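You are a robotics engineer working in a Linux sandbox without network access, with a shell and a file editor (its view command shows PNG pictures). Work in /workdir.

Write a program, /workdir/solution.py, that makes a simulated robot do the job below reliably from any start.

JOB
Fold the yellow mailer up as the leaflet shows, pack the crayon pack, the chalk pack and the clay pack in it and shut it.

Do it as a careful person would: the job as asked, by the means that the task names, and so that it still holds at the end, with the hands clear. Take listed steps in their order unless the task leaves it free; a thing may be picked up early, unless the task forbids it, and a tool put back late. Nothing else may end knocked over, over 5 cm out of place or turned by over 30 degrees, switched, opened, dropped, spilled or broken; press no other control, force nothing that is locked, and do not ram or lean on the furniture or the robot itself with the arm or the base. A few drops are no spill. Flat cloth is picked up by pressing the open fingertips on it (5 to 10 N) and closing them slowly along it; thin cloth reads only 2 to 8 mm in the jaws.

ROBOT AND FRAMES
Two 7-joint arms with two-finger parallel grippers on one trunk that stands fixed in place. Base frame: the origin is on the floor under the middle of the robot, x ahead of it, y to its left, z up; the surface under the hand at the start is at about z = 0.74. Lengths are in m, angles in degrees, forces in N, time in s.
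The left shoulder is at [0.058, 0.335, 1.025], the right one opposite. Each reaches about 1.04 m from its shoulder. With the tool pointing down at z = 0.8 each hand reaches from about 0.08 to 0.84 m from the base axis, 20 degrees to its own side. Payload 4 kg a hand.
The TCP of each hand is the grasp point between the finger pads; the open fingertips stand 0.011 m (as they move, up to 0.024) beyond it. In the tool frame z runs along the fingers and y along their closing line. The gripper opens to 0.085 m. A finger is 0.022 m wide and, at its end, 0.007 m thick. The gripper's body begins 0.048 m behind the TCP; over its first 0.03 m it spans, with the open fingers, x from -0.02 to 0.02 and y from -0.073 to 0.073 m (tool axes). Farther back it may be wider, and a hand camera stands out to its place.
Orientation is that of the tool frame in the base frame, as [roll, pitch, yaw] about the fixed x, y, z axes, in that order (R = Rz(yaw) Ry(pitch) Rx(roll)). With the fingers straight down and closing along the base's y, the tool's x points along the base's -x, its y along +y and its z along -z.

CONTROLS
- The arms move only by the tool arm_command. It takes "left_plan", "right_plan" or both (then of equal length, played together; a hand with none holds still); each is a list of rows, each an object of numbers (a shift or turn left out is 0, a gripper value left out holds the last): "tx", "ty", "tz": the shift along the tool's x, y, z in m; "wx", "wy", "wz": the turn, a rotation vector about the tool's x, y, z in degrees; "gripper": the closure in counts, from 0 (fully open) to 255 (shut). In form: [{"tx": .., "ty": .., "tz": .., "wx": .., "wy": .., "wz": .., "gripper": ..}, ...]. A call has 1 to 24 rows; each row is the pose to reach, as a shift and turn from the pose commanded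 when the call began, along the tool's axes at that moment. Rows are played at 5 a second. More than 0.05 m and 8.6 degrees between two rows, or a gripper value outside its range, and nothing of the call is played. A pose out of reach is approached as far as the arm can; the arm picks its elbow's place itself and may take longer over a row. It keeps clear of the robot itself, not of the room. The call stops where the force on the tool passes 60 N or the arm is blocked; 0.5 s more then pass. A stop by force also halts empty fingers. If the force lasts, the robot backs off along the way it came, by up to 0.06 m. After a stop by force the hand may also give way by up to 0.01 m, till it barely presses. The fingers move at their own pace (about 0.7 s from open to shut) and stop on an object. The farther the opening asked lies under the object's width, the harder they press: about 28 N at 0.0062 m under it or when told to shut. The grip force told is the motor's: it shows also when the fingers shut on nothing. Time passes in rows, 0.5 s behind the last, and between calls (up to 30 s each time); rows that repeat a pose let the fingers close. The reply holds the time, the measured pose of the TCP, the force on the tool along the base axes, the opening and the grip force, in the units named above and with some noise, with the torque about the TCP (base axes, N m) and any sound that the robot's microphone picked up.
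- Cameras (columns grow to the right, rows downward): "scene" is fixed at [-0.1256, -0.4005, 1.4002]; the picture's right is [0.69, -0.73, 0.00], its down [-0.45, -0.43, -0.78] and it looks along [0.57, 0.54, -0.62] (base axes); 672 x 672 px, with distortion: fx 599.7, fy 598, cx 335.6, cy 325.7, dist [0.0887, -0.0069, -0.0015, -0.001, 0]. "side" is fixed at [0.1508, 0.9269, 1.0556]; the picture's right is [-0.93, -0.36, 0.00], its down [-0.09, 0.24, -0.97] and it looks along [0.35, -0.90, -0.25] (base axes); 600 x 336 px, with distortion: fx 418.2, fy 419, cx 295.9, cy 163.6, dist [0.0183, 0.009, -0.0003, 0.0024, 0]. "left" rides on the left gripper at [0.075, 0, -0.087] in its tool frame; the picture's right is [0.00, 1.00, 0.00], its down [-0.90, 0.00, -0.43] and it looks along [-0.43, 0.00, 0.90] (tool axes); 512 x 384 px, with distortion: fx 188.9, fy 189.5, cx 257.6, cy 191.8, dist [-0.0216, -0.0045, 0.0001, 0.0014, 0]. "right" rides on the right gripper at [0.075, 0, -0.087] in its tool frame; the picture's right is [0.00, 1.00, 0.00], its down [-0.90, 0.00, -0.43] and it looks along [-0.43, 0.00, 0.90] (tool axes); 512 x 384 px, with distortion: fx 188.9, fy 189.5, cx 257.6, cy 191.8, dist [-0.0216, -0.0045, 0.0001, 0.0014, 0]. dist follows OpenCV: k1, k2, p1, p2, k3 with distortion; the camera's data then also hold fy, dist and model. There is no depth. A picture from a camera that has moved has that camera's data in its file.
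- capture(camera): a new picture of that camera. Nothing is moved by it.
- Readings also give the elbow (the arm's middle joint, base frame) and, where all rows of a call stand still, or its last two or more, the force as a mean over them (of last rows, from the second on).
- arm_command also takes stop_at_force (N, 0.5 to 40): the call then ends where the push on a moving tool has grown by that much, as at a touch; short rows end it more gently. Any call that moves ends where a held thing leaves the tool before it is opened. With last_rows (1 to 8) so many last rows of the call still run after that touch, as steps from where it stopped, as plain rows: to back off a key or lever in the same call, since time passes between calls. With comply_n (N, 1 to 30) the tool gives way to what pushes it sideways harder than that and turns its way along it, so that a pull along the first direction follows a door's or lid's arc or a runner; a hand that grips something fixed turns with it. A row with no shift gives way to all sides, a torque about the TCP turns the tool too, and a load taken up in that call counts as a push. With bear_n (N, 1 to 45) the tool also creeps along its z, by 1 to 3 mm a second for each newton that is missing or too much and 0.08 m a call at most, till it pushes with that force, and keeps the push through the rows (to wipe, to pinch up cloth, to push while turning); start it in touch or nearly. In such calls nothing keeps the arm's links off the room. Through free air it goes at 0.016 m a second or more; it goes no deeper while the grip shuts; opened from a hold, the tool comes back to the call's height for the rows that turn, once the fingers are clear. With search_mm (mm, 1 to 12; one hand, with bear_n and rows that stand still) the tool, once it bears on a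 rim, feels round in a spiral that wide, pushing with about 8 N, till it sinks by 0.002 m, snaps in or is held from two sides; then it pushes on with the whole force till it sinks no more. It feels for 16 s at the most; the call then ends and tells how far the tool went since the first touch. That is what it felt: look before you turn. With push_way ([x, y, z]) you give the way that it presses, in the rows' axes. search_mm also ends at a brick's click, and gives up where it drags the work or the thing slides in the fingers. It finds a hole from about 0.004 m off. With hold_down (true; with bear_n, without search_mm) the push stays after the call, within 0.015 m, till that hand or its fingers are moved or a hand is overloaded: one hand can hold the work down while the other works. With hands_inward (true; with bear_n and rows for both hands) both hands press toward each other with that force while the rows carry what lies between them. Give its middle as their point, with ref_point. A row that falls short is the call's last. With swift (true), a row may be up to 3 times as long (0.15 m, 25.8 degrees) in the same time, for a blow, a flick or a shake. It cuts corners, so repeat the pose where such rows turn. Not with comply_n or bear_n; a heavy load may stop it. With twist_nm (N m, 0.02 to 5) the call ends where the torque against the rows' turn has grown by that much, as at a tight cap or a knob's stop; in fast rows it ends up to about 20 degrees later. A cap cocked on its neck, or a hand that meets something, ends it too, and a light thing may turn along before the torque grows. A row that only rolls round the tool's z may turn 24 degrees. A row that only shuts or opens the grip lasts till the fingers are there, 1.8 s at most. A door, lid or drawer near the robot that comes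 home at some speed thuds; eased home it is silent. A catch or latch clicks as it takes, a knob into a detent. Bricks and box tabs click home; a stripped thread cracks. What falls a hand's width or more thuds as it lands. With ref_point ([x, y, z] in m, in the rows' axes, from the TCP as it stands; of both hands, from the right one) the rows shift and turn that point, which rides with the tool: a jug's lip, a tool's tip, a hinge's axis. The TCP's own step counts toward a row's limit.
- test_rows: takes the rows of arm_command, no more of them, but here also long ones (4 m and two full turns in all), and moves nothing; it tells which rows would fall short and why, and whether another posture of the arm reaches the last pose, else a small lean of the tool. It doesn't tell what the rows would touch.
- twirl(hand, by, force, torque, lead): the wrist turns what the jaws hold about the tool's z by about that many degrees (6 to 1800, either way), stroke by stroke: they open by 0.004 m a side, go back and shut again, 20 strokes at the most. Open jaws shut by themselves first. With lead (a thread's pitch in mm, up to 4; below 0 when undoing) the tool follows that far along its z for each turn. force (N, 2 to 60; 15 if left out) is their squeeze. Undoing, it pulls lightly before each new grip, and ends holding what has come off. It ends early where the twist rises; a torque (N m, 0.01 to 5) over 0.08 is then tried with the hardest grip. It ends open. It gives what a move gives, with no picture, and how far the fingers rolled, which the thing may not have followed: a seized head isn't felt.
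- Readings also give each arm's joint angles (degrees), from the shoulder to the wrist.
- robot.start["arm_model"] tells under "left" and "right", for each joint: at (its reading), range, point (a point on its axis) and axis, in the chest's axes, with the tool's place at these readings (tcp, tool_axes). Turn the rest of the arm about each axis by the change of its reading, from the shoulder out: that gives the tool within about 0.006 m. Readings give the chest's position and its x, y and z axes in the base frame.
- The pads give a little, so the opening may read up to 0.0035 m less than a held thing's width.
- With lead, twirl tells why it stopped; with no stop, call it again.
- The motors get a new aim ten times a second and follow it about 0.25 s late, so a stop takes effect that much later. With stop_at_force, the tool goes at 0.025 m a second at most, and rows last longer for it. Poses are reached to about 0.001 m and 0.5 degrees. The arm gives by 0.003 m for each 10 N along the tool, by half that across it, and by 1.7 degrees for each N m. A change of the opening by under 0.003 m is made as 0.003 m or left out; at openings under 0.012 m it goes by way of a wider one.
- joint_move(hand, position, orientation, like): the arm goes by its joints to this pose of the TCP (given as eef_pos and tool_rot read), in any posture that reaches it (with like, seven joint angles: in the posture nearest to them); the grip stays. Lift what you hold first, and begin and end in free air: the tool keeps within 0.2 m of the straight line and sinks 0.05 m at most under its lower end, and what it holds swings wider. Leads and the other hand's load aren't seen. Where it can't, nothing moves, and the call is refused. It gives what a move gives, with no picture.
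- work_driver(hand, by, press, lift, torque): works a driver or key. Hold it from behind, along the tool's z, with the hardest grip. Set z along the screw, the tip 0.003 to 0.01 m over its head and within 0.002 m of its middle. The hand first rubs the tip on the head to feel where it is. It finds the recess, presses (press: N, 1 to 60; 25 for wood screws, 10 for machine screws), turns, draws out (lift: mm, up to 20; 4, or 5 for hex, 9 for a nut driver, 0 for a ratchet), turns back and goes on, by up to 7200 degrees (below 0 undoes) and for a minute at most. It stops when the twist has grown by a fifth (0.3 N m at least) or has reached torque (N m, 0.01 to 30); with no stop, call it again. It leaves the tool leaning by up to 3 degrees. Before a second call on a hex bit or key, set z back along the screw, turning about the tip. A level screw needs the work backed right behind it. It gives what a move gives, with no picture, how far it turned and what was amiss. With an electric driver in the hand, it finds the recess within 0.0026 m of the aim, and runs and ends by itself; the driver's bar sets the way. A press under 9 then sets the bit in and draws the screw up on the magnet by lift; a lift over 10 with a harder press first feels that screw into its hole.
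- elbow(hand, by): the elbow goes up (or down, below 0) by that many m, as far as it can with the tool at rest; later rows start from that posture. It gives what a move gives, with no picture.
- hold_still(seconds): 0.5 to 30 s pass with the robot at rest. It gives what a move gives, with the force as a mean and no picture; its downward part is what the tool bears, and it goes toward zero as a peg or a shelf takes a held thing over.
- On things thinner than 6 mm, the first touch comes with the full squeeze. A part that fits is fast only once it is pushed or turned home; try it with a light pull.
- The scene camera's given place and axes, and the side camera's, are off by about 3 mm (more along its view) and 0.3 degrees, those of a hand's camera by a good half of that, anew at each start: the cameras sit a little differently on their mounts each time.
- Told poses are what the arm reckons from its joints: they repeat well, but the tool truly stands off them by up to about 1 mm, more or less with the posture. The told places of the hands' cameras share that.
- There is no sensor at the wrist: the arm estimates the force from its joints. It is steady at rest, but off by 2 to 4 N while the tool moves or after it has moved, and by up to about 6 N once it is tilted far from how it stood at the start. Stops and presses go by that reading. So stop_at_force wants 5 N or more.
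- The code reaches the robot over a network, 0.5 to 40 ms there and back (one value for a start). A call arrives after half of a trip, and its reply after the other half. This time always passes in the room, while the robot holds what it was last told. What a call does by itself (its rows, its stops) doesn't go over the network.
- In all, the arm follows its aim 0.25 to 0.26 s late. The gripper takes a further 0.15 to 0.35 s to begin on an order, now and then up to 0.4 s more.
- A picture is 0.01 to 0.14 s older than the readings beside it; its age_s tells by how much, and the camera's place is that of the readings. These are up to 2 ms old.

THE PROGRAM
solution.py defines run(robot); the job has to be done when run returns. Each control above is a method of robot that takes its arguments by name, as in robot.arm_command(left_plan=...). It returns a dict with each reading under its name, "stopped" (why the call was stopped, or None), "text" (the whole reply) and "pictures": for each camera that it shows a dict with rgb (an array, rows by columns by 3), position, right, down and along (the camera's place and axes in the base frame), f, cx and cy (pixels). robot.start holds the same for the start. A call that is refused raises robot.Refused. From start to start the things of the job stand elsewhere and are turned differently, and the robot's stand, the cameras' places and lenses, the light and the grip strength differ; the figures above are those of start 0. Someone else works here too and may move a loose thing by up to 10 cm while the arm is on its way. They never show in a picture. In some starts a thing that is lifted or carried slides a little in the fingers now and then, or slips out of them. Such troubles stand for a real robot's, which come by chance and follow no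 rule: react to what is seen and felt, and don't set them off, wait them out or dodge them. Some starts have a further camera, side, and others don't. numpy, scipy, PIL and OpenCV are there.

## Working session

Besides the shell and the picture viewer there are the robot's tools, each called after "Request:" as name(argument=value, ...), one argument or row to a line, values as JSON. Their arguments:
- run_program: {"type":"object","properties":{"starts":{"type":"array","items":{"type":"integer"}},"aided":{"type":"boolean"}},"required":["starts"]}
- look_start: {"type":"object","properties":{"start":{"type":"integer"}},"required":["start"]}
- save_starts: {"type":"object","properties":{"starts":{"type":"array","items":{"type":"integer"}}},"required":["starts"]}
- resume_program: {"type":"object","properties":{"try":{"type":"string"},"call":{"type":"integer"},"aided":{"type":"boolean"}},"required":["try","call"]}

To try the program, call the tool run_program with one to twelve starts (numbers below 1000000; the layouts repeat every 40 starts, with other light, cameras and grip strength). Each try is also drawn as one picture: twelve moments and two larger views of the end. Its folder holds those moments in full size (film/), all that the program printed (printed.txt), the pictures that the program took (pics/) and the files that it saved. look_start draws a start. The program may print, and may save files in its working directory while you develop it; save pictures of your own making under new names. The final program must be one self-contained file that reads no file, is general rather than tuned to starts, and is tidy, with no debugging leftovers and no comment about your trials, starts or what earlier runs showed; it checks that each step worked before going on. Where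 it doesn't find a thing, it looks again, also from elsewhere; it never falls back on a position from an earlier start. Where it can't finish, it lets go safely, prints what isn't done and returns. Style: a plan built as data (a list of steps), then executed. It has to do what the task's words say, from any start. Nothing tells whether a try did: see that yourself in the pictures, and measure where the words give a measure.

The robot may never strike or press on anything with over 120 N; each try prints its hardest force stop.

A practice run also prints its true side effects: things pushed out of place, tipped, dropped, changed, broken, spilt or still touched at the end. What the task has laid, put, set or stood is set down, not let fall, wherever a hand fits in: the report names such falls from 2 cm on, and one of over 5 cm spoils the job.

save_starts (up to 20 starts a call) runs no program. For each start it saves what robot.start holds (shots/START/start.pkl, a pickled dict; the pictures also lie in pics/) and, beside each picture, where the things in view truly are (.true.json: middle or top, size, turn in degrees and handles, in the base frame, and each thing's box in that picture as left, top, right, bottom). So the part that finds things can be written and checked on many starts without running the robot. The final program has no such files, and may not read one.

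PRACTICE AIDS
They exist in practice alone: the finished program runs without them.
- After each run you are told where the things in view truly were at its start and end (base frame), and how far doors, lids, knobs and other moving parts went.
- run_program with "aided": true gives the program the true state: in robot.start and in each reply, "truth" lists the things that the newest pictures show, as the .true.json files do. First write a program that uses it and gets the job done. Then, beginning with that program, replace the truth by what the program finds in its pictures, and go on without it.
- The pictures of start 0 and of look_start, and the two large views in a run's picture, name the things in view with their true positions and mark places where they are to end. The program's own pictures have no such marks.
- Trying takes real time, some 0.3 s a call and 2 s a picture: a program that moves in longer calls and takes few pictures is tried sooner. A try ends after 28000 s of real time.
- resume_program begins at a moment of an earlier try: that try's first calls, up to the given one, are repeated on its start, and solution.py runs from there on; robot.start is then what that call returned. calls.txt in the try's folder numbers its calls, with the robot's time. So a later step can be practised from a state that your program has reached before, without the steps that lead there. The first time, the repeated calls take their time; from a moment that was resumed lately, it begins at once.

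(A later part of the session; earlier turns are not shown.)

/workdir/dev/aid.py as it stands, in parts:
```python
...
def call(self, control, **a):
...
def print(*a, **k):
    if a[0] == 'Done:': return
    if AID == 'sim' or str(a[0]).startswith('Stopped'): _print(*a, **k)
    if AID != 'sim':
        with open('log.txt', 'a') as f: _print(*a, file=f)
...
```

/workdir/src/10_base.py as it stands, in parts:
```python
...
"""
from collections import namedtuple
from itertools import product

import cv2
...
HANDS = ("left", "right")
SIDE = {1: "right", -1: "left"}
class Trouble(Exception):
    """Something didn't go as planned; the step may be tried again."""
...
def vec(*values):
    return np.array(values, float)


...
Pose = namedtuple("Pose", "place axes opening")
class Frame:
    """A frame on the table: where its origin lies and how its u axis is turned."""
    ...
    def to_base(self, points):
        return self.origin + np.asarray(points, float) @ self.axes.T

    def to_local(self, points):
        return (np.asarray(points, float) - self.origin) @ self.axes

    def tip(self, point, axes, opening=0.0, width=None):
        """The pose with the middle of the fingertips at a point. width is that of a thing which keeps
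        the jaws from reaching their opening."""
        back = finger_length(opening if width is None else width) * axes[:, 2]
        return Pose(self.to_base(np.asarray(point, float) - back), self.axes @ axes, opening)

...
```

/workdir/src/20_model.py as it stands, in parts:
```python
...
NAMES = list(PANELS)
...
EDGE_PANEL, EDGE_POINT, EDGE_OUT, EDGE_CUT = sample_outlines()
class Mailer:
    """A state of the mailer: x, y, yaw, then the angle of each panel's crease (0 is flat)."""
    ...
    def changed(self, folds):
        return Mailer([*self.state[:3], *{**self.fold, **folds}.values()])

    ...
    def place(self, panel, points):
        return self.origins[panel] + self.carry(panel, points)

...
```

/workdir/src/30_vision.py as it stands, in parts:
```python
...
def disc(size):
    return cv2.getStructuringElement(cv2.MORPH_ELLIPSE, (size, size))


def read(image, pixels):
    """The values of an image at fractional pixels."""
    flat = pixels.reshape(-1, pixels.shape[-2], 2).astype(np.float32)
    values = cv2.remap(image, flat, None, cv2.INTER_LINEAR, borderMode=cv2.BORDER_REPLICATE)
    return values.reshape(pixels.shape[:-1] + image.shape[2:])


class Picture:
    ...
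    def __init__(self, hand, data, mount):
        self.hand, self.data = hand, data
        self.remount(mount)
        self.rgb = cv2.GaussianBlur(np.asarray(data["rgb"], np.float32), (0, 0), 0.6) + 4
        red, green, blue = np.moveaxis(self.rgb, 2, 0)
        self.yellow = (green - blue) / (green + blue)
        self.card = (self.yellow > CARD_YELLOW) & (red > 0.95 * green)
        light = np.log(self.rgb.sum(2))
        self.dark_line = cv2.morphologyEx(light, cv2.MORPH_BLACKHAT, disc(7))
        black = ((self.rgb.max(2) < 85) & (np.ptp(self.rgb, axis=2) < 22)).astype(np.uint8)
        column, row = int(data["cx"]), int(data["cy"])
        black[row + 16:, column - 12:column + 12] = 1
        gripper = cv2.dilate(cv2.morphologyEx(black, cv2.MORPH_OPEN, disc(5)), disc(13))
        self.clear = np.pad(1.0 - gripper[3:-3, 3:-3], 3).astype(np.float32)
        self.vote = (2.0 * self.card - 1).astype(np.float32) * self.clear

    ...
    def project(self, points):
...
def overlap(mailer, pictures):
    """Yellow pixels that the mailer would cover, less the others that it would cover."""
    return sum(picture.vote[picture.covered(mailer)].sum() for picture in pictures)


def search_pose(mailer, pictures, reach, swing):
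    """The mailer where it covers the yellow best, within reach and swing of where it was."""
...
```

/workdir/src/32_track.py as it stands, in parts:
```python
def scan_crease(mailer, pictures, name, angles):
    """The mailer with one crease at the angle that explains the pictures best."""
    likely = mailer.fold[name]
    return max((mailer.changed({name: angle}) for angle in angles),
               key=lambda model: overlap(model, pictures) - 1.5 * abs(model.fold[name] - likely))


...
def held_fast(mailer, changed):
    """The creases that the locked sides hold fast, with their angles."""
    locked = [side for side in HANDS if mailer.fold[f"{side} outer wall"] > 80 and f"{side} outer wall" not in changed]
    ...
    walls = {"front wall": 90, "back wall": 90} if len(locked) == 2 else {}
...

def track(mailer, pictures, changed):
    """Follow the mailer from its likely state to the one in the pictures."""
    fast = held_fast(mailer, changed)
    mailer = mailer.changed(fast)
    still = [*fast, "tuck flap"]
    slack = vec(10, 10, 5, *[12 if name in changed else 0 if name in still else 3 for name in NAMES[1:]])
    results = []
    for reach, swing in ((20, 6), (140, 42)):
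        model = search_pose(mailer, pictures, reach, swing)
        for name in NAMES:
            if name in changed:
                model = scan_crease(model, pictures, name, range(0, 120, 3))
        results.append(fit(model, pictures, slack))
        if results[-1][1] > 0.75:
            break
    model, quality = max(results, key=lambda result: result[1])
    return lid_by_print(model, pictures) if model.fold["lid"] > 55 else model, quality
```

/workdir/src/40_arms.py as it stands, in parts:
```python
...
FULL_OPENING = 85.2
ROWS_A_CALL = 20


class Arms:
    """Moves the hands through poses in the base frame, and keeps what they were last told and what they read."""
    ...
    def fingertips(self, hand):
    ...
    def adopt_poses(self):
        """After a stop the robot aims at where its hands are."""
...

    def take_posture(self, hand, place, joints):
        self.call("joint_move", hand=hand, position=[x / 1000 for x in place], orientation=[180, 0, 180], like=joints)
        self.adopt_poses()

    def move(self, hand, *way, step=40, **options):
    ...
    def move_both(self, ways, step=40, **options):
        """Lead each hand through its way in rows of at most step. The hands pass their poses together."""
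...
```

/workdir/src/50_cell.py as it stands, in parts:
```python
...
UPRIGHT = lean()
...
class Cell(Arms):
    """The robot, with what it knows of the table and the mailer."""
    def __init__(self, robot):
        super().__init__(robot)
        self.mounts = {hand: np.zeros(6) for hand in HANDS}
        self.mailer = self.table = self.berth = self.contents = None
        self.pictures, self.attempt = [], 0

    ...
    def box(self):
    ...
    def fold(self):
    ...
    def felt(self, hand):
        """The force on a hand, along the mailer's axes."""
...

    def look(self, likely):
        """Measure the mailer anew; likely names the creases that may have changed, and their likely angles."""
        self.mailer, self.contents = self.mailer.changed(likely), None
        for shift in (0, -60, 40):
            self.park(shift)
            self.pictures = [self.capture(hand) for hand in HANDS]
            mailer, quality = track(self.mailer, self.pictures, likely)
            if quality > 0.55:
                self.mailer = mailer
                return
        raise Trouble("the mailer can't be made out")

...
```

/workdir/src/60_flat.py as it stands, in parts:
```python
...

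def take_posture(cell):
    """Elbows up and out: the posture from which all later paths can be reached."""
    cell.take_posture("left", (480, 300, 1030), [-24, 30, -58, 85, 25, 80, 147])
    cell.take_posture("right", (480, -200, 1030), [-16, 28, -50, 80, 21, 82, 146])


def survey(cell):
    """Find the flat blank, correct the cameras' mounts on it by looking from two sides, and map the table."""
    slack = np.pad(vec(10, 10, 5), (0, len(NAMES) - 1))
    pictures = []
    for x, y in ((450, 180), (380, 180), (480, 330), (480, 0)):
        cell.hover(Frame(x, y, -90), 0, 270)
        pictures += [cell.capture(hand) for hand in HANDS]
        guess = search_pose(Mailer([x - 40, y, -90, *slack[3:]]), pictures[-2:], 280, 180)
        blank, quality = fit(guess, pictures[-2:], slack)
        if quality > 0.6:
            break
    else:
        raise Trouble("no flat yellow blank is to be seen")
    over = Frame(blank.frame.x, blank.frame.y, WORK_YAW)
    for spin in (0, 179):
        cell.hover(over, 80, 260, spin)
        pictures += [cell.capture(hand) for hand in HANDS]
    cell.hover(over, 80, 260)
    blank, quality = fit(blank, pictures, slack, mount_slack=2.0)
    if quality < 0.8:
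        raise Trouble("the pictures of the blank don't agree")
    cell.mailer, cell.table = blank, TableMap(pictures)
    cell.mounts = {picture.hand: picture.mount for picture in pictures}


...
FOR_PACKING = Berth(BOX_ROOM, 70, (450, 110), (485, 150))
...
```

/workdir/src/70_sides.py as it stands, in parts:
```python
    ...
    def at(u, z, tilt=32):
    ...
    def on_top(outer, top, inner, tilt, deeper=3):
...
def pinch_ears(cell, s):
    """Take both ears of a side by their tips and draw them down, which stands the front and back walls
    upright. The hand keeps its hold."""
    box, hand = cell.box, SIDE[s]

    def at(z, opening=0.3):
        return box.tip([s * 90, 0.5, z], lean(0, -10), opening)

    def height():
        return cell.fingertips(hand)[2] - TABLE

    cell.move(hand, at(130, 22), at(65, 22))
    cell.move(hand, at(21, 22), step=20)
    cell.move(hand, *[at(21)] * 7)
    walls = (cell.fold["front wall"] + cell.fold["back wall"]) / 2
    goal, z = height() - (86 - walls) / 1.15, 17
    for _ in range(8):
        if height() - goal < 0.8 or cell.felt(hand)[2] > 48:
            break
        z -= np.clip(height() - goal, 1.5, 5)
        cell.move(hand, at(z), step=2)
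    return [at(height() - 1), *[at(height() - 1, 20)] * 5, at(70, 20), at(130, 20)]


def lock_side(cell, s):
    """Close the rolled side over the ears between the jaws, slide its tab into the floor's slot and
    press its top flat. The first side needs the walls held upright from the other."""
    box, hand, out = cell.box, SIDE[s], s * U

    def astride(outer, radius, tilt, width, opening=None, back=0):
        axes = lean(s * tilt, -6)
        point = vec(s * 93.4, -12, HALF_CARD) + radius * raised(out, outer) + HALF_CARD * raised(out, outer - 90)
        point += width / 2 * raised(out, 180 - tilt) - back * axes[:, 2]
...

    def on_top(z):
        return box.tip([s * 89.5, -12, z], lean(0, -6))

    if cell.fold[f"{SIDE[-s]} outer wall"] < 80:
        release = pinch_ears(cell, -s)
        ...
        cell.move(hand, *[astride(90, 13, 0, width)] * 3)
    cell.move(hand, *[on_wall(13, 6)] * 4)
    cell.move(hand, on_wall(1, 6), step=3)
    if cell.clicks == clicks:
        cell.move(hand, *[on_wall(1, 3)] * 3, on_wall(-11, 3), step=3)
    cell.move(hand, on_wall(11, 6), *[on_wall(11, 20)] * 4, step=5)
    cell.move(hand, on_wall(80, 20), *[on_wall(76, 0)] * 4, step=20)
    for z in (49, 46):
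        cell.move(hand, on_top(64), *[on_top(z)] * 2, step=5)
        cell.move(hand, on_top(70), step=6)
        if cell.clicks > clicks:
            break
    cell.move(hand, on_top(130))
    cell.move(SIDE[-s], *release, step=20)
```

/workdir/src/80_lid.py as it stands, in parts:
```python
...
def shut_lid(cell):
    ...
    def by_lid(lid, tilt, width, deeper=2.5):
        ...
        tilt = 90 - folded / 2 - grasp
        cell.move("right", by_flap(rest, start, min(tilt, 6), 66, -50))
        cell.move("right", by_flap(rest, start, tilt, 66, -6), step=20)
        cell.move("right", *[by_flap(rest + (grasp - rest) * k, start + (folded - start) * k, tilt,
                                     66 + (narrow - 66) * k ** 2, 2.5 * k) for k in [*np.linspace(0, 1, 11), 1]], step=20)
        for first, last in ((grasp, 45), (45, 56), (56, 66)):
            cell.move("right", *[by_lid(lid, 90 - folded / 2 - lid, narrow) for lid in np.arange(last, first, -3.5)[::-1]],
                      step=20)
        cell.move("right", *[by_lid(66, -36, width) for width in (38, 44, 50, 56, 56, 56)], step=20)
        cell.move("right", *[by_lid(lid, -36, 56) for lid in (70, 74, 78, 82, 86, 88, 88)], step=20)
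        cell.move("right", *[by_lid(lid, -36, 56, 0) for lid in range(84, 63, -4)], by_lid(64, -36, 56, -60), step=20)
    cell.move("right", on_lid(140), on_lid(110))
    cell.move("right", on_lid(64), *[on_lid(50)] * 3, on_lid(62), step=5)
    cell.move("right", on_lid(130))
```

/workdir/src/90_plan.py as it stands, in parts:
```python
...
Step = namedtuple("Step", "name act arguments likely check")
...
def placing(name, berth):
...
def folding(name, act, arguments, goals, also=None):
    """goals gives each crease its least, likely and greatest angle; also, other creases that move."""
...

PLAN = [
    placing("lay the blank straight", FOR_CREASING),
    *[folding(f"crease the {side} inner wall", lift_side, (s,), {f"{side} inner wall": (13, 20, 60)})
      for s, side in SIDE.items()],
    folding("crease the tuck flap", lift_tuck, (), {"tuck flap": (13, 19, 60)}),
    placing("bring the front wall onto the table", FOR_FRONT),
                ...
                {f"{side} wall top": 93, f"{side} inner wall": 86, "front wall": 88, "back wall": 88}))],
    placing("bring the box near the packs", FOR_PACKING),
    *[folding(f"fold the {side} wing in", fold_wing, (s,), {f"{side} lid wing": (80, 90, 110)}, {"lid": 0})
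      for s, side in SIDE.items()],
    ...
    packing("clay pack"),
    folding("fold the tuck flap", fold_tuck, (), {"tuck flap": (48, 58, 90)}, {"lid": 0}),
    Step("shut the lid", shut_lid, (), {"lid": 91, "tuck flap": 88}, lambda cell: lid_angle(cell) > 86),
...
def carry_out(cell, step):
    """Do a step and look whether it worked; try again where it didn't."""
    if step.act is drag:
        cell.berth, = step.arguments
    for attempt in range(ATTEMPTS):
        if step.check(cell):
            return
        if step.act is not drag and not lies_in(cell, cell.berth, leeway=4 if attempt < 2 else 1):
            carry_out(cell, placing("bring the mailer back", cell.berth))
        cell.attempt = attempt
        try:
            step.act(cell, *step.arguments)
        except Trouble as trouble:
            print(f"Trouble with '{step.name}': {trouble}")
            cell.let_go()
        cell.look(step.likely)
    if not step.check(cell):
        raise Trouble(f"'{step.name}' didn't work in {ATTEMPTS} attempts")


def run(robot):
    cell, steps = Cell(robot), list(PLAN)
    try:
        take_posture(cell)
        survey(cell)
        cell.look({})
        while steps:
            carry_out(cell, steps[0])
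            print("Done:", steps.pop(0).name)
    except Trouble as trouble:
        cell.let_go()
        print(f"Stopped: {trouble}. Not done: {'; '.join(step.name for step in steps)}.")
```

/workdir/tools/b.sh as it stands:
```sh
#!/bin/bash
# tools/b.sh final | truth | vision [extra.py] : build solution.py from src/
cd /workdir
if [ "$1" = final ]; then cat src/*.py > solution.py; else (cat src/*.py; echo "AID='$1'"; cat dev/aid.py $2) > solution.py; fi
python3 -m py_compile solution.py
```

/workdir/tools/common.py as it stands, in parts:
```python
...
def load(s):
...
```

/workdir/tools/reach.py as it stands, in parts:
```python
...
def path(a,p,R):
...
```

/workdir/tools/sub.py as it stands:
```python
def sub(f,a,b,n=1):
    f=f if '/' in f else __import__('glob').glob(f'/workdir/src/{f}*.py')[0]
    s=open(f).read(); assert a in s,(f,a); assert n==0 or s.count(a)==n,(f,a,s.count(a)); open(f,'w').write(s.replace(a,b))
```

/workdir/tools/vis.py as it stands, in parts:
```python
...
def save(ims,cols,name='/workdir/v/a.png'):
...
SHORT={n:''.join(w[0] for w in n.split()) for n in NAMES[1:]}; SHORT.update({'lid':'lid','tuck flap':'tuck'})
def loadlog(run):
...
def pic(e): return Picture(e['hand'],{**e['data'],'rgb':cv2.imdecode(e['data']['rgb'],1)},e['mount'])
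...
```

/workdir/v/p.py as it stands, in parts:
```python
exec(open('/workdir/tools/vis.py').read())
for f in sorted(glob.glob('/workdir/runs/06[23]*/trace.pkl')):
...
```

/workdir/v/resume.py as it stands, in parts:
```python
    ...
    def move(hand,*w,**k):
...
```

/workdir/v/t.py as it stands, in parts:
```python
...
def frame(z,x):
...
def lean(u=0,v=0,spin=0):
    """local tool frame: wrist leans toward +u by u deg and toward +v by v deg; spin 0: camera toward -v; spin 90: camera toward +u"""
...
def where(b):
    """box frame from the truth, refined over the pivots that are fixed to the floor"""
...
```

Request:
resume_program(
  try="063_start52",
  call=250,
  aided=true,
)

```text
start 52: the program ran to its end; ended at 376 s after 31 calls; force stops 0; side effects: kit box left front ear is still touched; kit box left back ear is still touched; picture: runs/064_start52/film.png
truly, at the start (base frame, m): yellow mailer middle [0.315, 0.249, 0.741], turned -67.0 degrees; crayon pack middle [0.317, -0.128, 0.753], turned -75.0 degrees; yellow mailer inside top [0.319, 0.25, 0.743], turned -67.0 degrees; chalk pack middle [0.395, -0.113, 0.753], turned -84.0 degrees; clay pack middle [0.474, -0.097, 0.753], turned -76.0 degrees; yellow mailer lid middle [0.458, 0.31, 0.741], turned to -0.0 degrees (shut 90.0, open 0.0); yellow mailer right lid wing middle [0.499, 0.215, 0.741], turned to 0.0 degrees (shut 90.0, open 0.0); yellow mailer back wall middle [0.387, 0.28, 0.741], turned to -0.0 degrees (shut 90.0, open 0.0); yellow mailer tuck flap middle [0.525, 0.339, 0.741], turned to -0.0 degrees (shut 90.0, open 0.0); art goods tray middle [0.395, -0.113, 0.747], turned -79.0 degrees; yellow mailer right back ear middle [0.43, 0.177, 0.741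], turned to 0.0 degrees (shut 90.0, open 0.0); green plug middle [0.477, -0.277, 0.746], turned -90.0 degrees; yellow mailer left lid wing middle [0.417, 0.405, 0.741], turned to 0.0 degrees (shut 90.0, open 0.0); green lead middle [0.591, -0.29, 0.743]; green plug middle [0.477, -0.303, 0.746], turned -90.0 degrees; yellow mailer left back ear middle [0.342, 0.381, 0.741], turned to 0.0 degrees (shut 90.0, open 0.0)
truly, at the end (base frame, m): yellow mailer middle [0.431, 0.242, 0.741], turned -95.0 degrees; crayon pack middle [0.317, -0.128, 0.753], turned -75.0 degrees; yellow mailer inside top [0.435, 0.242, 0.743], turned -95.0 degrees; chalk pack middle [0.395, -0.113, 0.753], turned -84.0 degrees; clay pack middle [0.474, -0.097, 0.753], turned -76.0 degrees; yellow mailer left front ear middle [0.411, 0.333, 0.77], turned to 92.2 degrees (shut 90.0, open 0.0); yellow mailer left back ear middle [0.467, 0.328, 0.77], turned to 92.3 degrees (shut 90.0, open 0.0); yellow mailer left outer wall middle [0.441, 0.365, 0.742], turned to 0.2 degrees (shut 90.0, open 0.0); yellow mailer left wall top middle [0.444, 0.397, 0.742], turned to 0.7 degrees (shut 90.0, open 0.0); yellow mailer left lid wing middle [0.492, 0.341, 0.848], turned to 0.1 degrees (shut 90.0, open 0.0); yellow mailer front wall middle [0.382, 0.246, 0.771], turned to 89.7 degrees (shut 90.0, open 0.0); yellow mailer left inner wall middle [0.447, 0.427, 0.752], turned to 19.8 degrees (shut 90.0, open 0.0); yellow mailer back wall middle [0.481, 0.238, 0.771], turned to 87.9 degrees (shut 90.0, open 0.0); yellow mailer lid middle [0.483, 0.238, 0.848], turned to 0.5 degrees (shut 90.0, open 0.0); yellow mailer right front ear middle [0.396, 0.156, 0.77], turned to 92.5 degrees (shut 90.0, open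 0.0); yellow mailer tuck flap middle [0.476, 0.238, 0.92], turned to 21.3 degrees (shut 90.0, open 0.0)
truly, parts that move: yellow mailer lid turns from 90 (shut) to 0 (open) degrees: -0 at the start, -0 to 14.2 on the way, 0.5 at the end; yellow mailer right lid wing turns from 90 (shut) to 0 (open) degrees: 0 at the start, 0 to 2.3 on the way, 1.5 at the end; yellow mailer back wall turns from 90 (shut) to 0 (open) degrees: -0 at the start, -0 to 145.1 on the way, 87.9 at the end; yellow mailer tuck flap turns from 90 (shut) to 0 (open) degrees: -0 at the start, -0 to 47.5 on the way, 21.3 at the end; yellow mailer right back ear turns from 90 (shut) to 0 (open) degrees: 0 at the start, -16.6 to 172 on the way, 72.9 at the end; yellow mailer left lid wing turns from 90 (shut) to 0 (open) degrees: 0 at the start, 0 to 0.1 on the way, 0.1 at the end; yellow mailer left back ear turns from 90 (shut) to 0 (open) degrees: 0 at the start, -16.5 to 172 on the way, 92.3 at the end; yellow mailer right inner wall turns from 90 (shut) to 0 (open) degrees: -0 at the start, -5.5 to 51.3 on the way, 11.7 at the end
257 [-89.1  -1.1  64.6] [-0.6 -0.8  1. ] [430.7 242.  -95. ] fw=72 bw=72 rfe=92 rbe=nan lfe=94 lbe=94 low=0
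261 [-89.6  -0.8  20.1] [-0.9 -1.1  1.6] [430.7 242.  -95. ] fw=72 bw=72 rfe=92 rbe=nan lfe=94 lbe=94 low=0
265 [-89.6  -0.8  21.1] [-1.2 -1.1  0.8] [430.7 242.  -95. ] fw=72 bw=72 rfe=92 rbe=nan lfe=92 lbe=92 low=0
269 [-88.7  -0.8  20.7] [-0.1 -5.8 23.7] [431. 242. -95.] fw=72 bw=72 rfe=92 rbe=nan lfe=93 lbe=93 low=0
273 [-87.3  -0.   17.2] [ 0.8 -5.2 23.8] [431. 242. -95.] fw=78 bw=76 rfe=92 rbe=nan lfe=95 lbe=95 low=0
277 [-89.5   0.4   9.6] [-1.  -3.1 18.7] [431. 242. -95.] fw=86 bw=85 rfe=92 rbe=nan lfe=92 lbe=92 low=0
281 [-89.4   0.3   7. ] [-1.6 -1.6 18.2] [431. 242. -95.] fw=90 bw=88 rfe=92 rbe=nan lfe=92 lbe=92 low=0
```

```bash
cd /workdir && nproc && cat > v/neg.py <<'E'
exec(open('/workdir/tools/vis.py').read())
exec(''.join(open(f).read() for f in sorted(glob.glob('/workdir/src/[4-9]*.py'))))
from multiprocessing import Pool
cv2.setNumThreads(1)
steps={s.name:s for s in PLAN}
def job(run):
    L,t=loadlog(run); out=[]
    for a,b in zip(L,L[1:]):
        s=steps.get(b['step'])
        if not s or not s.likely or a['step']==b['step']: continue
        pics=[pic(e) for e in a['pics'][-2:]]
        m,q=track(Mailer(a['seen']).changed(s.likely),pics,s.likely)
        class C: fold=m.fold
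        true=np.where(np.isfinite(a['true']),a['true'],a['seen'])
        d=m.state-true
        bad=[f'{SHORT[n]}{x:+.0f}' for n,x in zip(NAMES[1:],d[3:]) if abs(x)>12 and n in s.likely]
        if s.check(C) or q<0.7 or np.abs(d[:3]).max()>3.5 or bad: out.append(f"{s.name[:26]}: {'FALSE-OK' if s.check(C) else ''} q{q:.2f} {d[:3].round()} {' '.join(bad)}")
    return run,out
with Pool(4) as P:
    for run,out in P.map(job,sys.argv[1:]): print(run,*out,sep='\n   ')
E
OMP_NUM_THREADS=1 python3 v/neg.py 063_start52 063_start46 063_start50 063_start47
```

```text
2
063_start52
   fold the right front ear i:  q0.90 [ 0. -1. -0.] rfe+22
   lock the right side:  q0.88 [ 0. -1.  0.] rwt+40 riw+72
   lock the left side:  q0.80 [-1. -1. -1.] liw+57
   fold the right wing in:  q0.57 [12. -3.  1.] rlw+13
   fold the tuck flap:  q0.65 [ 0. -1. -1.] tuck+90
063_start46
   fold the right front ear i:  q0.90 [-1.  1.  0.] rfe+21
   lock the right side:  q0.84 [-1.  1.  0.] rwt+13 riw+68
063_start50
   fold the right front ear i: FALSE-OK q0.92 [-0. -1. -0.] rfe+100
   fold the right back ear in:  q0.90 [-0. -1. -0.] rbe+81
   lock the right side:  q0.86 [ 1. -0.  0.] riw+76
   lock the left side:  q0.85 [-2. -1. -0.] lwt-21 liw+69
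063_start47
   fold the right front ear i: FALSE-OK q0.91 [ 0. -0. -0.] rfe+100
   lock the right side:  q0.84 [ 1. -0.  0.] riw+79
   roll the left side over:  q0.93 [-2. -1. -0.] liw-12
```

```bash
cd /workdir && python3 - <<'E'
exec(open('/workdir/tools/vis.py').read())
L,t=loadlog('063_start50')
i=[k for k,e in enumerate(L) if e['step'].startswith('fold the right front ear')][0]
ims=[]
for e in (L[i-1],L[i]):
    for p in e['pics'][-2:]:
        P=pic(p); im=np.asarray(P.data['rgb']); m=Mailer(e['seen']); c=P.project(m.frame.to_base([[60,0,30]]))[0].astype(int)
        ims.append(cv2.resize(im[max(c[1]-70,0):max(c[1]-70,0)+140,c[0]-100:c[0]+100],None,fx=3,fy=3,interpolation=cv2.INTER_CUBIC))
save(ims,2)
E
```

```text
(no output)
```

View /workdir/v/a.png

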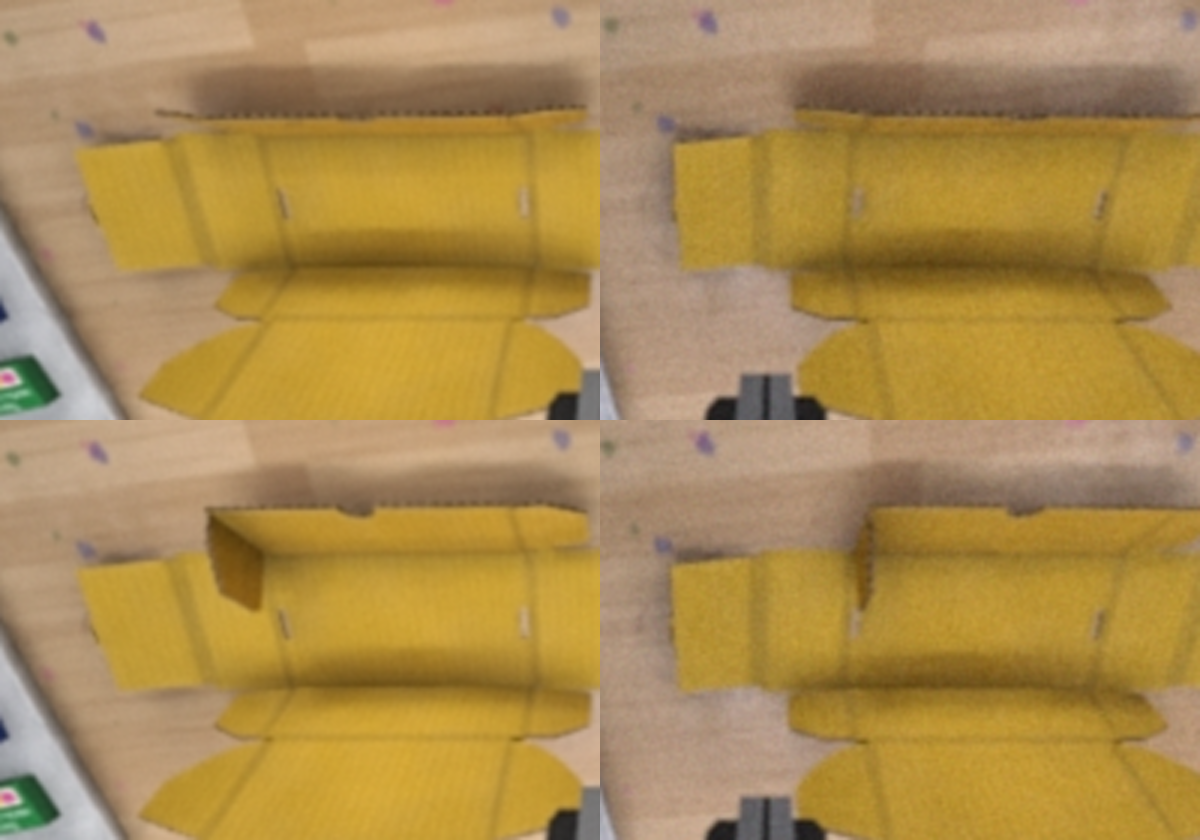

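```bash
cd /workdir && cat > v/neg.py <<'E'
import os
exec(open('/workdir/tools/vis.py').read())
exec(''.join(open(f).read() for f in sorted(glob.glob('/workdir/src/[4-9]*.py'))))
if os.environ.get('X'): exec(open(os.environ['X']).read())
from multiprocessing import Pool
cv2.setNumThreads(1)
steps={s.name:s for s in PLAN}
KEY=sys.argv[1].split(',')
def job(run):
    L,t=loadlog(run); out=[]; n=0
    for a,b in zip(L,L[1:]):
        s=steps.get(b['step'])
        if not s or not s.likely or a['step']==b['step'] or not any(k in s.name for k in KEY): continue
        for tag,e in (('neg',a),('pos',b)):
            pics=[pic(p) for p in e['pics'][-2:]]; n+=1
            m,q=track(Mailer(b['before']).changed(s.likely),pics,s.likely)
            class C: fold=m.fold
            true=np.where(np.isfinite(e['true']),e['true'],e['seen']); T=Mailer(true)
            class D: fold=T.fold
            d=m.state-true
            bad=[f'{SHORT[n]}{x:+.0f}' for n,x in zip(NAMES[1:],d[3:]) if abs(x)>12 and n in s.likely and 'top' not in n and 'inner' not in n]
            if s.check(C)!=s.check(D) or q<0.6 or np.abs(d[:3]).max()>4 or bad: out.append(f"{tag} {s.name[5:26]}: {'WRONG' if s.check(C)!=s.check(D) else ''} q{q:.2f} {d[:3].round()} {' '.join(bad)}")
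    return run,n,out
with Pool(2) as P:
    for run,n,out in P.map(job,[os.path.basename(d) for a in sys.argv[2:] for d in sorted(glob.glob(f'/workdir/runs/{a}*'))]): print(run,n,'; '.join(out))
E
cat > v/x1.py <<'E'
def cut_edge_seen(mailer, pictures, name):
    own = (EDGE_PANEL == NAMES.index(name)) & EDGE_CUT
    points = mailer.place(EDGE_PANEL[own], EDGE_POINT[own])
    return sum(np.minimum(read(picture.near_line, picture.project(points)) / 0.2, 1).sum() for picture in pictures)
def scan_crease(mailer, pictures, name, angles):
    likely = mailer.fold[name]
    for p in pictures: p.near_line=cv2.dilate(p.dark_line,disc(3))*p.clear
    return max((mailer.changed({name: angle}) for angle in angles),
               key=lambda model: overlap(model, pictures) + 5*cut_edge_seen(model,pictures,name) - 1.5 * min(abs(model.fold[name] - likely),30))
E
time OMP_NUM_THREADS=1 X=v/x1.py python3 v/neg.py 'ear in' 063
```

```text
063_start41 8 
063_start43 8 
063_start46 8 
063_start47 8 
063_start49 8 
063_start50 8 neg the right back ear in:  q0.90 [-0. -1. -0.] rbe+81
063_start51 8 
063_start52 8 neg the right front ear i:  q0.90 [ 0. -1. -0.] rfe+22
063_start53 8 
063_start54 8 
real	0m20.264s
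user	0m33.162s
sys	0m0.269s
```

```bash
cd /workdir && echo NEW; OMP_NUM_THREADS=1 X=v/x1.py python3 v/neg.py 'e' 063 062 | cut -c1-420; echo OLD;  OMP_NUM_THREADS=1 python3 v/neg.py 'e' 063 062 | cut -c1-420
```

```text
NEW
063_start41 36 
063_start43 38 
063_start46 38 
063_start47 38 
063_start49 38 
063_start50 38 neg the right back ear in:  q0.90 [-0. -1. -0.] rbe+81
063_start51 36 
063_start52 36 neg the right front ear i:  q0.90 [ 0. -1. -0.] rfe+22; neg the right wing in:  q0.57 [12. -3.  1.] rlw+13; neg the tuck flap:  q0.65 [ 0. -1. -1.] tuck+90
063_start53 36 
063_start54 38 neg the right side:  q0.41 [  1. -24.   1.] row+26
062_start26 34 
062_start28 38 neg the right front ear i:  q0.93 [-0. -0.  1.] rfe+23
062_start4 34 
062_start5 34 neg the right front ear i:  q0.94 [-0. -0. -0.] rfe+17
OLD
063_start41 36 neg the right front ear i: WRONG q0.89 [ 0. -0. -0.] rfe+101
063_start43 38 neg the right front ear i:  q0.88 [-0. -1.  0.] rfe+23
063_start46 38 neg the right front ear i:  q0.90 [-1.  1.  0.] rfe+21
063_start47 38 neg the right front ear i: WRONG q0.91 [ 0. -0. -0.] rfe+100
063_start49 38 
063_start50 38 neg the right front ear i: WRONG q0.92 [-0. -1. -0.] rfe+100; neg the right back ear in:  q0.90 [-0. -1. -0.] rbe+81
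063_start51 36 neg the right front ear i:  q0.93 [0. 0. 0.] rfe+26
063_start52 36 neg the right front ear i:  q0.90 [ 0. -1. -0.] rfe+22; neg the right wing in:  q0.57 [12. -3.  1.] rlw+13; neg the tuck flap:  q0.65 [ 0. -1. -1.] tuck+90
063_start53 36 neg the right front ear i: WRONG q0.93 [ 0. -1.  0.] rfe+100
063_start54 38 neg the right front ear i: WRONG q0.92 [ 1. -0.  1.] rfe+101; neg the right side:  q0.37 [  2. -23.   2.] row+25; neg the tuck flap:  q0.61 [-1. -2.  0.] tuck+20
062_start26 34 neg the right front ear i: WRONG q0.88 [-1.  1.  1.] rfe+102
062_start28 38 neg the right front ear i: WRONG q0.93 [-0. -0.  1.] rfe+100
062_start4 34 neg the right front ear i:  q0.90 [ 0.  0. -0.] rfe+24
062_start5 34 neg the right front ear i: WRONG q0.95 [-0. -0. -0.] rfe+98
```

```bash
cd /workdir && python3 - <<'E'
import pickle,numpy as np
for r in ('41','46','53'):
    T=pickle.load(open(f'runs/063_start{r}/trace.pkl','rb'))
    for st in ('start','lock the left side','bring the box near the packs','pack the clay pack'):
        e=[e for e in T if e['step']==st][-1]; print(r,st[:12],e['n'],*[(np.round(e['q'][h]).astype(int).tolist(),np.round(1000*np.array(e['elbow'][h])).astype(int).tolist()) for h in ('left','right')])
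T=pickle.load(open(f'runs/062_start5/trace.pkl','rb'))
for e in T[:3]: print(e['n'],e['time'],*[(np.round(e['q'][h]).astype(int).tolist(),np.round(e['pose'][h][0])) for h in ('left','right')])
s=pickle.load(open('shots/5/start.pkl','rb')); print(s['left_joint angles'],s['right_joint angles'])
E
grep -n "" runs/063_start41/log.txt | tail -12 | cut -c1-220
```

```text
41 start 15 ([-52, 22, -65, 97, 21, 74, 167], [148, 456, 1417]) ([25, 36, -44, 69, 25, 83, 109], [285, -233, 1367])
41 lock the lef 310 ([-58, 46, -104, 94, 45, 97, 141], [208, 592, 1319]) ([79, 39, 64, 66, 145, -93, -30], [119, -66, 1347])
41 bring the bo 319 ([-42, 44, -97, 89, 44, 96, 132], [269, 532, 1330]) ([76, 34, 65, 76, 150, -88, -20], [127, -102, 1372])
41 pack the cla 437 ([-52, 46, -99, 90, 46, 97, 141], [232, 574, 1322]) ([74, 32, 50, 75, 156, -84, -30], [130, -115, 1380])
46 start 15 ([-43, 20, -64, 98, 19, 73, 160], [155, 431, 1422]) ([17, 31, -46, 79, 22, 79, 112], [264, -277, 1389])
46 lock the lef 302 ([-57, 46, -103, 93, 45, 97, 140], [213, 589, 1319]) ([54, 30, 10, 64, -5, 86, 129], [188, -161, 1388])
46 bring the bo 311 ([-42, 44, -96, 89, 44, 95, 133], [268, 532, 1330]) ([47, 24, 12, 74, -5, 82, 139], [183, -205, 1407])
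46 pack the cla 438 ([-53, 46, -99, 89, 46, 97, 142], [232, 576, 1320]) ([28, 31, -32, 71, 16, 82, 117], [254, -234, 1386])
53 start 15 ([-22, 30, -57, 85, 26, 79, 149], [249, 414, 1391]) ([3, 33, -50, 78, 25, 81, 122], [283, -326, 1382])
53 lock the lef 309 ([-56, 47, -103, 93, 46, 98, 140], [217, 589, 1317]) ([79, 40, 64, 66, 145, -94, -29], [120, -63, 1345])
53 bring the bo 318 ([-41, 44, -96, 89, 44, 96, 133], [270, 531, 1329]) ([76, 34, 65, 76, 150, -89, -19], [126, -101, 1372])
53 pack the cla 438 ([-51, 46, -99, 89, 46, 97, 142], [237, 572, 1320]) ([74, 32, 52, 75, 155, -84, -31], [129, -111, 1378])
1 2.5 ([-35, 27, -59, 88, 23, 78, 154], array([ 480.,  300., 1030.])) ([114, -38, 76, 96, 37, 94, 140], array([ 413., -354., 1076.]))
2 8.9 ([-35, 27, -59, 89, 23, 78, 154], array([ 480.,  300., 1030.])) ([-15, 26, -50, 85, 20, 78, 144], array([ 480., -200., 1030.]))
3 10.7 ([-44, 22, -61, 94, 20, 76, 160], array([ 450.,  330., 1034.])) ([21, 38, -45, 65, 26, 87, 119], array([ 449.,   29., 1034.]))
[5.3, 33.0, -29.9, 78.0, 16.4, 73.3, 144.1] [114.5, -38.1, 75.5, 96.0, 36.8, 94.1, 140.4]
47:   [458] right hand out of reach, approached as far as the arm can: row 1 (row 1: the arm would meet the robot's body; short by 0.005 m and 3.0 degrees)
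48:Trouble with 'shut the lid': the right hand can't reach its place
49:   [463] right hand out of reach, approached as far as the arm can: row 1 (row 1: the arm would meet the robot's body; short by 0.015 m and 0.0 degrees)
50:While letting go: the right hand can't reach its place
51:   [464] right hand out of reach, approached as far as the arm can: row 1 (row 1: the arm would meet the robot's body; short by 0.017 m and 0.0 degrees)
52:While letting go: the right hand can't reach its place
53:   [465] right hand out of reach, approached as far as the arm can: row 1 (row 1: the arm would meet the robot's body; short by 0.021 m and 8.0 degrees)
54:   [470] right hand out of reach, approached as far as the arm can: row 1 (row 1: the arm would meet the robot's body; short by 0.014 m and 0.0 degrees)
55:While letting go: the right hand can't reach its place
56:   [471] right hand out of reach, approached as far as the arm can: row 1 (row 1: the arm would meet the robot's body; short by 0.019 m and 0.0 degrees)
57:While letting go: the right hand can't reach its place
58:Stopped: the right hand can't reach its place. Not done: shut the lid.
```

```bash
cd /workdir && python3 - <<'E'
exec(open('tools/sub.py').read())
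# vision
sub('30','''        self.vote = (2.0''','''        self.near_line = cv2.dilate(self.dark_line, disc(3)) * self.clear
        self.vote = (2.0''')
sub('32','''    """The mailer with one crease at the angle that explains the pictures best."""
    likely = mailer.fold[name]
    return max((mailer.changed({name: angle}) for angle in angles),
               key=lambda model: overlap(model, pictures) - 1.5 * abs(model.fold[name] - likely))
''','''    """The mailer with one crease at the angle that explains the pictures best: its panel covers yellow,
    and the panel's cut edges lie on dark lines."""
    cut = (EDGE_PANEL == NAMES.index(name)) & EDGE_CUT

    def merit(model):
        edge = model.place(EDGE_PANEL[cut], EDGE_POINT[cut])
        lines = sum(np.minimum(read(picture.near_line, picture.project(edge)) / 0.2, 1).sum() for picture in pictures)
        return overlap(model, pictures) + 5 * lines - 1.5 * min(abs(model.fold[name] - mailer.fold[name]), 30)

    return max((mailer.changed({name: angle}) for angle in angles), key=merit)
''')
sub('32','''def track(mailer, pictures, changed):
    """Follow the mailer from its likely state to the one in the pictures."""
    fast = held_fast(mailer, changed)
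    mailer = mailer.changed(fast)
    still = [*fast, "tuck flap"]
    slack = vec(10, 10, 5, *[12 if name in changed else 0 if name in still else 3 for name in NAMES[1:]])
    results = []
    for reach, swing in ((20, 6), (140, 42)):
        model = search_pose(mailer, pictures, reach, swing)
        for name in NAMES:
            if name in changed:
''','''def track(mailer, pictures, likely):
    """Follow the mailer from its last state to the one in the pictures. The creases in likely have gone
    to about the angles given there, or else have stayed."""
    fast = held_fast(mailer, likely)
    still = [*fast, "tuck flap"]
    slack = vec(10, 10, 5, *[12 if name in likely else 0 if name in still else 3 for name in NAMES[1:]])
    results = []
    for (reach, swing), folds in product(((20, 6), (140, 42)), (likely, {}) if likely else ({},)):
        model = search_pose(mailer.changed({**folds, **fast}), pictures, reach, swing)
        for name in NAMES:
            if name in likely:
''')
sub('50','''        self.mailer, self.contents = self.mailer.changed(likely), None
''','''        before, self.mailer, self.contents = self.mailer, self.mailer.changed(likely), None
''')
sub('50','track(self.mailer, self.pictures, likely)','track(before, self.pictures, likely)')
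sub('50','''self.pictures, self.attempt = [], 0''','''self.pictures, self.attempt, self.tops_pressed = [], 0, False''')
sub('50','''                except Trouble as trouble:
                    print("While letting go:", trouble)
''','''                except Trouble as trouble:
                    print("While letting go:", trouble)
                    with suppress(Trouble):
                        self.call("elbow", hand=hand, by=0.15)
''')
sub('10','from collections import namedtuple\n','from collections import namedtuple\nfrom contextlib import suppress\n')
# posture
sub('40','''    def take_posture(self, hand, place, joints):
        self.call("joint_move", hand=hand, position=[x / 1000 for x in place], orientation=[180, 0, 180], like=joints)
        self.adopt_poses()
''','''    def take_posture(self, hand, height):
        place, joints = POSTURES[hand]
        self.call("joint_move", hand=hand, position=[x / 1000 for x in (*place, height)], orientation=[180, 0, 180],
                  like=joints)
        self.adopt_poses()

    def wrist_flipped(self, hand):
        return self.reading[f"{hand}_joint angles"][5] < 0
''')
sub('40','''ROWS_A_CALL = 20
''','''ROWS_A_CALL = 20
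# Elbows up and out: the posture from which all paths can be reached, as a place and the joints' angles there.
POSTURES = {"left": ((480, 300), [-24, 30, -58, 85, 25, 80, 147]), "right": ((480, -200), [-16, 28, -50, 80, 21, 82, 146])}
''')
sub('60','''def take_posture(cell):
    """Elbows up and out: the posture from which all later paths can be reached."""
    cell.take_posture("left", (480, 300, 1030), [-24, 30, -58, 85, 25, 80, 147])
    cell.take_posture("right", (480, -200, 1030), [-16, 28, -50, 80, 21, 82, 146])


''','')
sub('60','''    pictures = []
    for x, y in ((450''','''    pictures = []
    for hand in HANDS:
        cell.take_posture(hand, 1030)
    for x, y in ((450''')
sub('90','''        take_posture(cell)
''','')
sub('50','''    def look(self, likely):''','''    def unflip_wrists(self):
        """A wrist that has passed through its straight position may stay flipped over, which takes the elbow
        too near the trunk. It is turned back high above the table."""
        self.move_both({hand: [Pose(vec(*place, 1120), Frame(0, 0, -90).axes @ UPRIGHT, 0)]
                        for hand, (place, _) in POSTURES.items()})
        for hand in filter(self.wrist_flipped, HANDS):
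            self.take_posture(hand, 1120)

    def look(self, likely):''')
sub('90','''PLAN = [
''','''UNFLIPPING = Step("turn the wrists back", Cell.unflip_wrists, (), {}, lambda cell: not any(map(cell.wrist_flipped, HANDS)))
PLAN = [
''')
sub('90','''    placing("bring the box near the packs", FOR_PACKING),
''','''    Step("press the sides' tops flat", press_tops, (), {}, lambda cell: cell.tops_pressed),
    UNFLIPPING,
    placing("bring the box near the packs", FOR_PACKING),
''')
sub('90','''    folding("fold the tuck flap"''','''    UNFLIPPING,
    folding("fold the tuck flap"''')
# sides
sub('70','''        cell.move(hand, at(z), step=2)
''','''        cell.move(hand, at(z), step=2)
    if abs(s * box.to_local(cell.fingertips(hand))[0] - 90) > 4.5:
        raise Trouble("the ears have buckled sideways")
''')
sub('70','''    def on_top(z):
        return box.tip([s * 89.5, -12, z], lean(0, -6))

    if cell''','''    if cell''')
sub('70','''        cell.move(hand, on_top(64), *[on_top(z)] * 2, step=5)
        cell.move(hand, on_top(70), step=6)
''','''        cell.move(hand, over_top(box, s, 64), *[over_top(box, s, z)] * 2, step=5)
        cell.move(hand, over_top(box, s, 70), step=6)
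''')
sub('70','''    cell.move(hand, on_top(130))
    cell.move(SIDE[-s], *release, step=20)
''','''    cell.move(hand, over_top(box, s, 130))
    cell.move(SIDE[-s], *release, step=20)


def press_tops(cell):
    """Press both locked sides' tops at once, and feel that they bear the fingers."""
    def lead_hands(*heights, step=40):
        cell.move_both({hand: [over_top(cell.box, s, z) for z in heights] for s, hand in SIDE.items()}, step)
        return np.array([cell.felt(hand)[2] for hand in HANDS])

    unloaded = lead_hands(130, 72)
    cell.tops_pressed = min(lead_hands(64, 48, 48, step=5) - unloaded) > 10
    lead_hands(70, step=6)
    lead_hands(130)
''')
sub('70','''def lock_side(cell, s):''','''def over_top(box, s, z):
    return box.tip([s * 89.5, -12, z], lean(0, -6))


def lock_side(cell, s):''')
# lid
sub('80','''        cell.move("right", *[by_lid(66, -36, width) for width in (38, 44, 50, 56, 56, 56)], step=20)
        cell.move("right", *[by_lid(lid, -36, 56) for lid in (70, 74, 78, 82, 86, 88, 88)], step=20)
        cell.move("right", *[by_lid(lid, -36, 56, 0) for lid in range(84, 63, -4)], by_lid(64, -36, 56, -60), step=20)
''','''        # The hand straightens as it opens, so that the front finger passes over the front wall.
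        cell.move("right", *[by_lid(66, *pair) for pair in ((-33, 34), (-28, 38), (-23, 44), (-18, 50), (-15, 56))],
                  *[by_lid(66, -15, 62)] * 3, step=20)
        cell.move("right", *[by_lid(lid, 51 - lid, 62) for lid in (70, 74, 78, 82, 86, 88, 88)], step=20)
        cell.move("right", *[by_lid(lid, 51 - lid, 62, 0) for lid in range(84, 65, -4)], by_lid(66, -15, 62, -60), step=20)
''')
E
sed -i 's/m,q=track(Mailer(b\[.before.\]).changed(s.likely),pics,s.likely)/m,q=track(Mailer(b["before"]),pics,s.likely)/' v/neg.py
OMP_NUM_THREADS=1 python3 v/neg.py 'e' 063_start5 062_start28 | cut -c1-420
grep -n "lock the left\|clay pack" runs/063_start41/log.txt runs/063_start53/log.txt runs/063_start52/log.txt| cut -c1-100
```

```text
063_start50 38 neg the right back ear in:  q0.90 [-0. -1. -0.] rbe+81
063_start51 36 
063_start52 36 neg the right front ear i:  q0.90 [ 0. -1. -0.] rfe+22; pos the lid:  q0.81 [ 1.  1. -1.] tuck-31
063_start53 36 
063_start54 38 
062_start28 38 neg the right front ear i:  q0.93 [-0. -0.  1.] rfe+23
runs/063_start41/log.txt:23:[312 476s F38] lock the left side: [444.  218.4 -95. ] fw=90 lid=0 lfe=8
runs/063_start41/log.txt:41:[434 659s F3] pack the clay pack: [460.2 132.9 -95. ]  | q0.84 [-0.3  0.
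runs/063_start53/log.txt:22:[311 473s F41] lock the left side: [444.9 213.7 -96. ] fw=90 lid=1 lbe=9
runs/063_start53/log.txt:40:[435 657s F3] pack the clay pack: [460.9 132.2 -96. ]  | q0.81 [0.7 0.  
runs/063_start52/log.txt:24:[328 492s F36] lock the left side: [432.7 240.9 -95. ] lid=0 rwt=82 riw=
runs/063_start52/log.txt:42:[459 678s F2] pack the clay pack: [468.  130.2 -95. ] rwt=82 riw=97 | q0
```

```bash
cd /workdir && python3 tools/r.py 063_start41 312 vision 'press the sides' && echo ok
```

```text
ok
```

Request:
resume_program(
  try="063_start41",
  call=312,
  aided=true,
)

```text
start 41: the program ran to its end; ended at 728 s after 166 calls; force stops 0; side effects: none; picture: runs/065_start41/film.png
truly, at the start (base frame, m): yellow mailer middle [0.352, 0.212, 0.741], turned -79.0 degrees; crayon pack middle [0.312, -0.167, 0.753], turned -78.0 degrees; yellow mailer inside top [0.356, 0.213, 0.743], turned -79.0 degrees; chalk pack middle [0.391, -0.155, 0.753], turned -87.0 degrees; clay pack middle [0.47, -0.144, 0.753], turned -79.0 degrees; yellow mailer left lid wing middle [0.485, 0.344, 0.741], turned to 0.0 degrees (shut 90.0, open 0.0); yellow mailer lid middle [0.505, 0.242, 0.741], turned to -0.0 degrees (shut 90.0, open 0.0); yellow mailer back wall middle [0.43, 0.227, 0.741], turned to -0.0 degrees (shut 90.0, open 0.0); yellow mailer left back ear middle [0.406, 0.336, 0.741], turned to 0.0 degrees (shut 90.0, open 0.0); art goods tray middle [0.391, -0.155, 0.747], turned -82.0 degrees; yellow mailer tuck flap middle [0.577, 0.256, 0.741], turned to -0.0 degrees (shut 90.0, open 0.0); yellow mailer left outer wall middle [0.329, 0.333, 0.741], turned to -0.0 degrees (shut 90.0, open 0.0); yellow mailer left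 wall top middle [0.322, 0.365, 0.741], turned to -0.0 degrees (shut 90.0, open 0.0); yellow mailer right lid wing middle [0.525, 0.141, 0.741], turned to 0.0 degrees (shut 90.0, open 0.0); yellow mailer right back ear middle [0.449, 0.118, 0.741], turned to 0.0 degrees (shut 90.0, open 0.0); yellow mailer left inner wall middle [0.316, 0.396, 0.741], turned to -0.0 degrees (shut 90.0, open 0.0)
truly, at the end (base frame, m): yellow mailer middle [0.46, 0.133, 0.741], turned -95.0 degrees; crayon pack middle [0.464, 0.184, 0.751], turned -5.0 degrees; yellow mailer inside top [0.464, 0.132, 0.743], turned -95.0 degrees; chalk pack middle [0.456, 0.084, 0.751], turned -6.0 degrees; clay pack middle [0.459, 0.135, 0.751], turned -5.0 degrees; yellow mailer left wall top middle [0.468, 0.223, 0.8], turned to 94.4 degrees (shut 90.0, open 0.0); yellow mailer right wall top middle [0.453, 0.043, 0.8], turned to 94.0 degrees (shut 90.0, open 0.0); yellow mailer left lid wing middle [0.469, 0.213, 0.777], turned to 93.5 degrees (shut 90.0, open 0.0); yellow mailer left outer wall middle [0.468, 0.226, 0.771], turned to 89.6 degrees (shut 90.0, open 0.0); yellow mailer left inner wall middle [0.468, 0.219, 0.771], turned to 84.9 degrees (shut 90.0, open 0.0); yellow mailer left front ear middle [0.44, 0.225, 0.77], turned to 89.4 degrees (shut 90.0, open 0.0); yellow mailer right lid wing middle [0.455, 0.052, 0.777], turned to 93.3 degrees (shut 90.0, open 0.0); yellow mailer right outer wall middle [0.453, 0.04, 0.771], turned to 89.6 degrees (shut 90.0, open 0.0); yellow mailer right inner wall middle [0.453, 0.047, 0.771], turned to 85.3 degrees (shut 90.0, open 0.0); yellow mailer left back ear middle [0.495, 0.22, 0.769], turned to 89.4 degrees (shut 90.0, open 0.0); yellow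 mailer right front ear middle [0.425, 0.045, 0.77], turned to 89.4 degrees (shut 90.0, open 0.0)
truly, parts that move: yellow mailer left lid wing turns from 90 (shut) to 0 (open) degrees: 0 at the start, 0 to 172 on the way, 93.5 at the end; yellow mailer lid turns from 90 (shut) to 0 (open) degrees: -0 at the start, -12.4 to 91.4 on the way, 91.4 at the end; yellow mailer back wall turns from 90 (shut) to 0 (open) degrees: -0 at the start, -0 to 145 on the way, 91.3 at the end; yellow mailer left back ear turns from 90 (shut) to 0 (open) degrees: 0 at the start, -16.4 to 172 on the way, 89.4 at the end; yellow mailer tuck flap turns from 90 (shut) to 0 (open) degrees: -0 at the start, -0 to 133.3 on the way, 88.1 at the end; yellow mailer left outer wall turns from 90 (shut) to 0 (open) degrees: -0 at the start, -0.1 to 90.4 on the way, 89.6 at the end; yellow mailer left wall top turns from 90 (shut) to 0 (open) degrees: -0 at the start, -0 to 108.9 on the way, 94.4 at the end; yellow mailer right lid wing turns from 90 (shut) to 0 (open) degrees: 0 at the start, 0 to 172 on the way, 93.3 at the end
```

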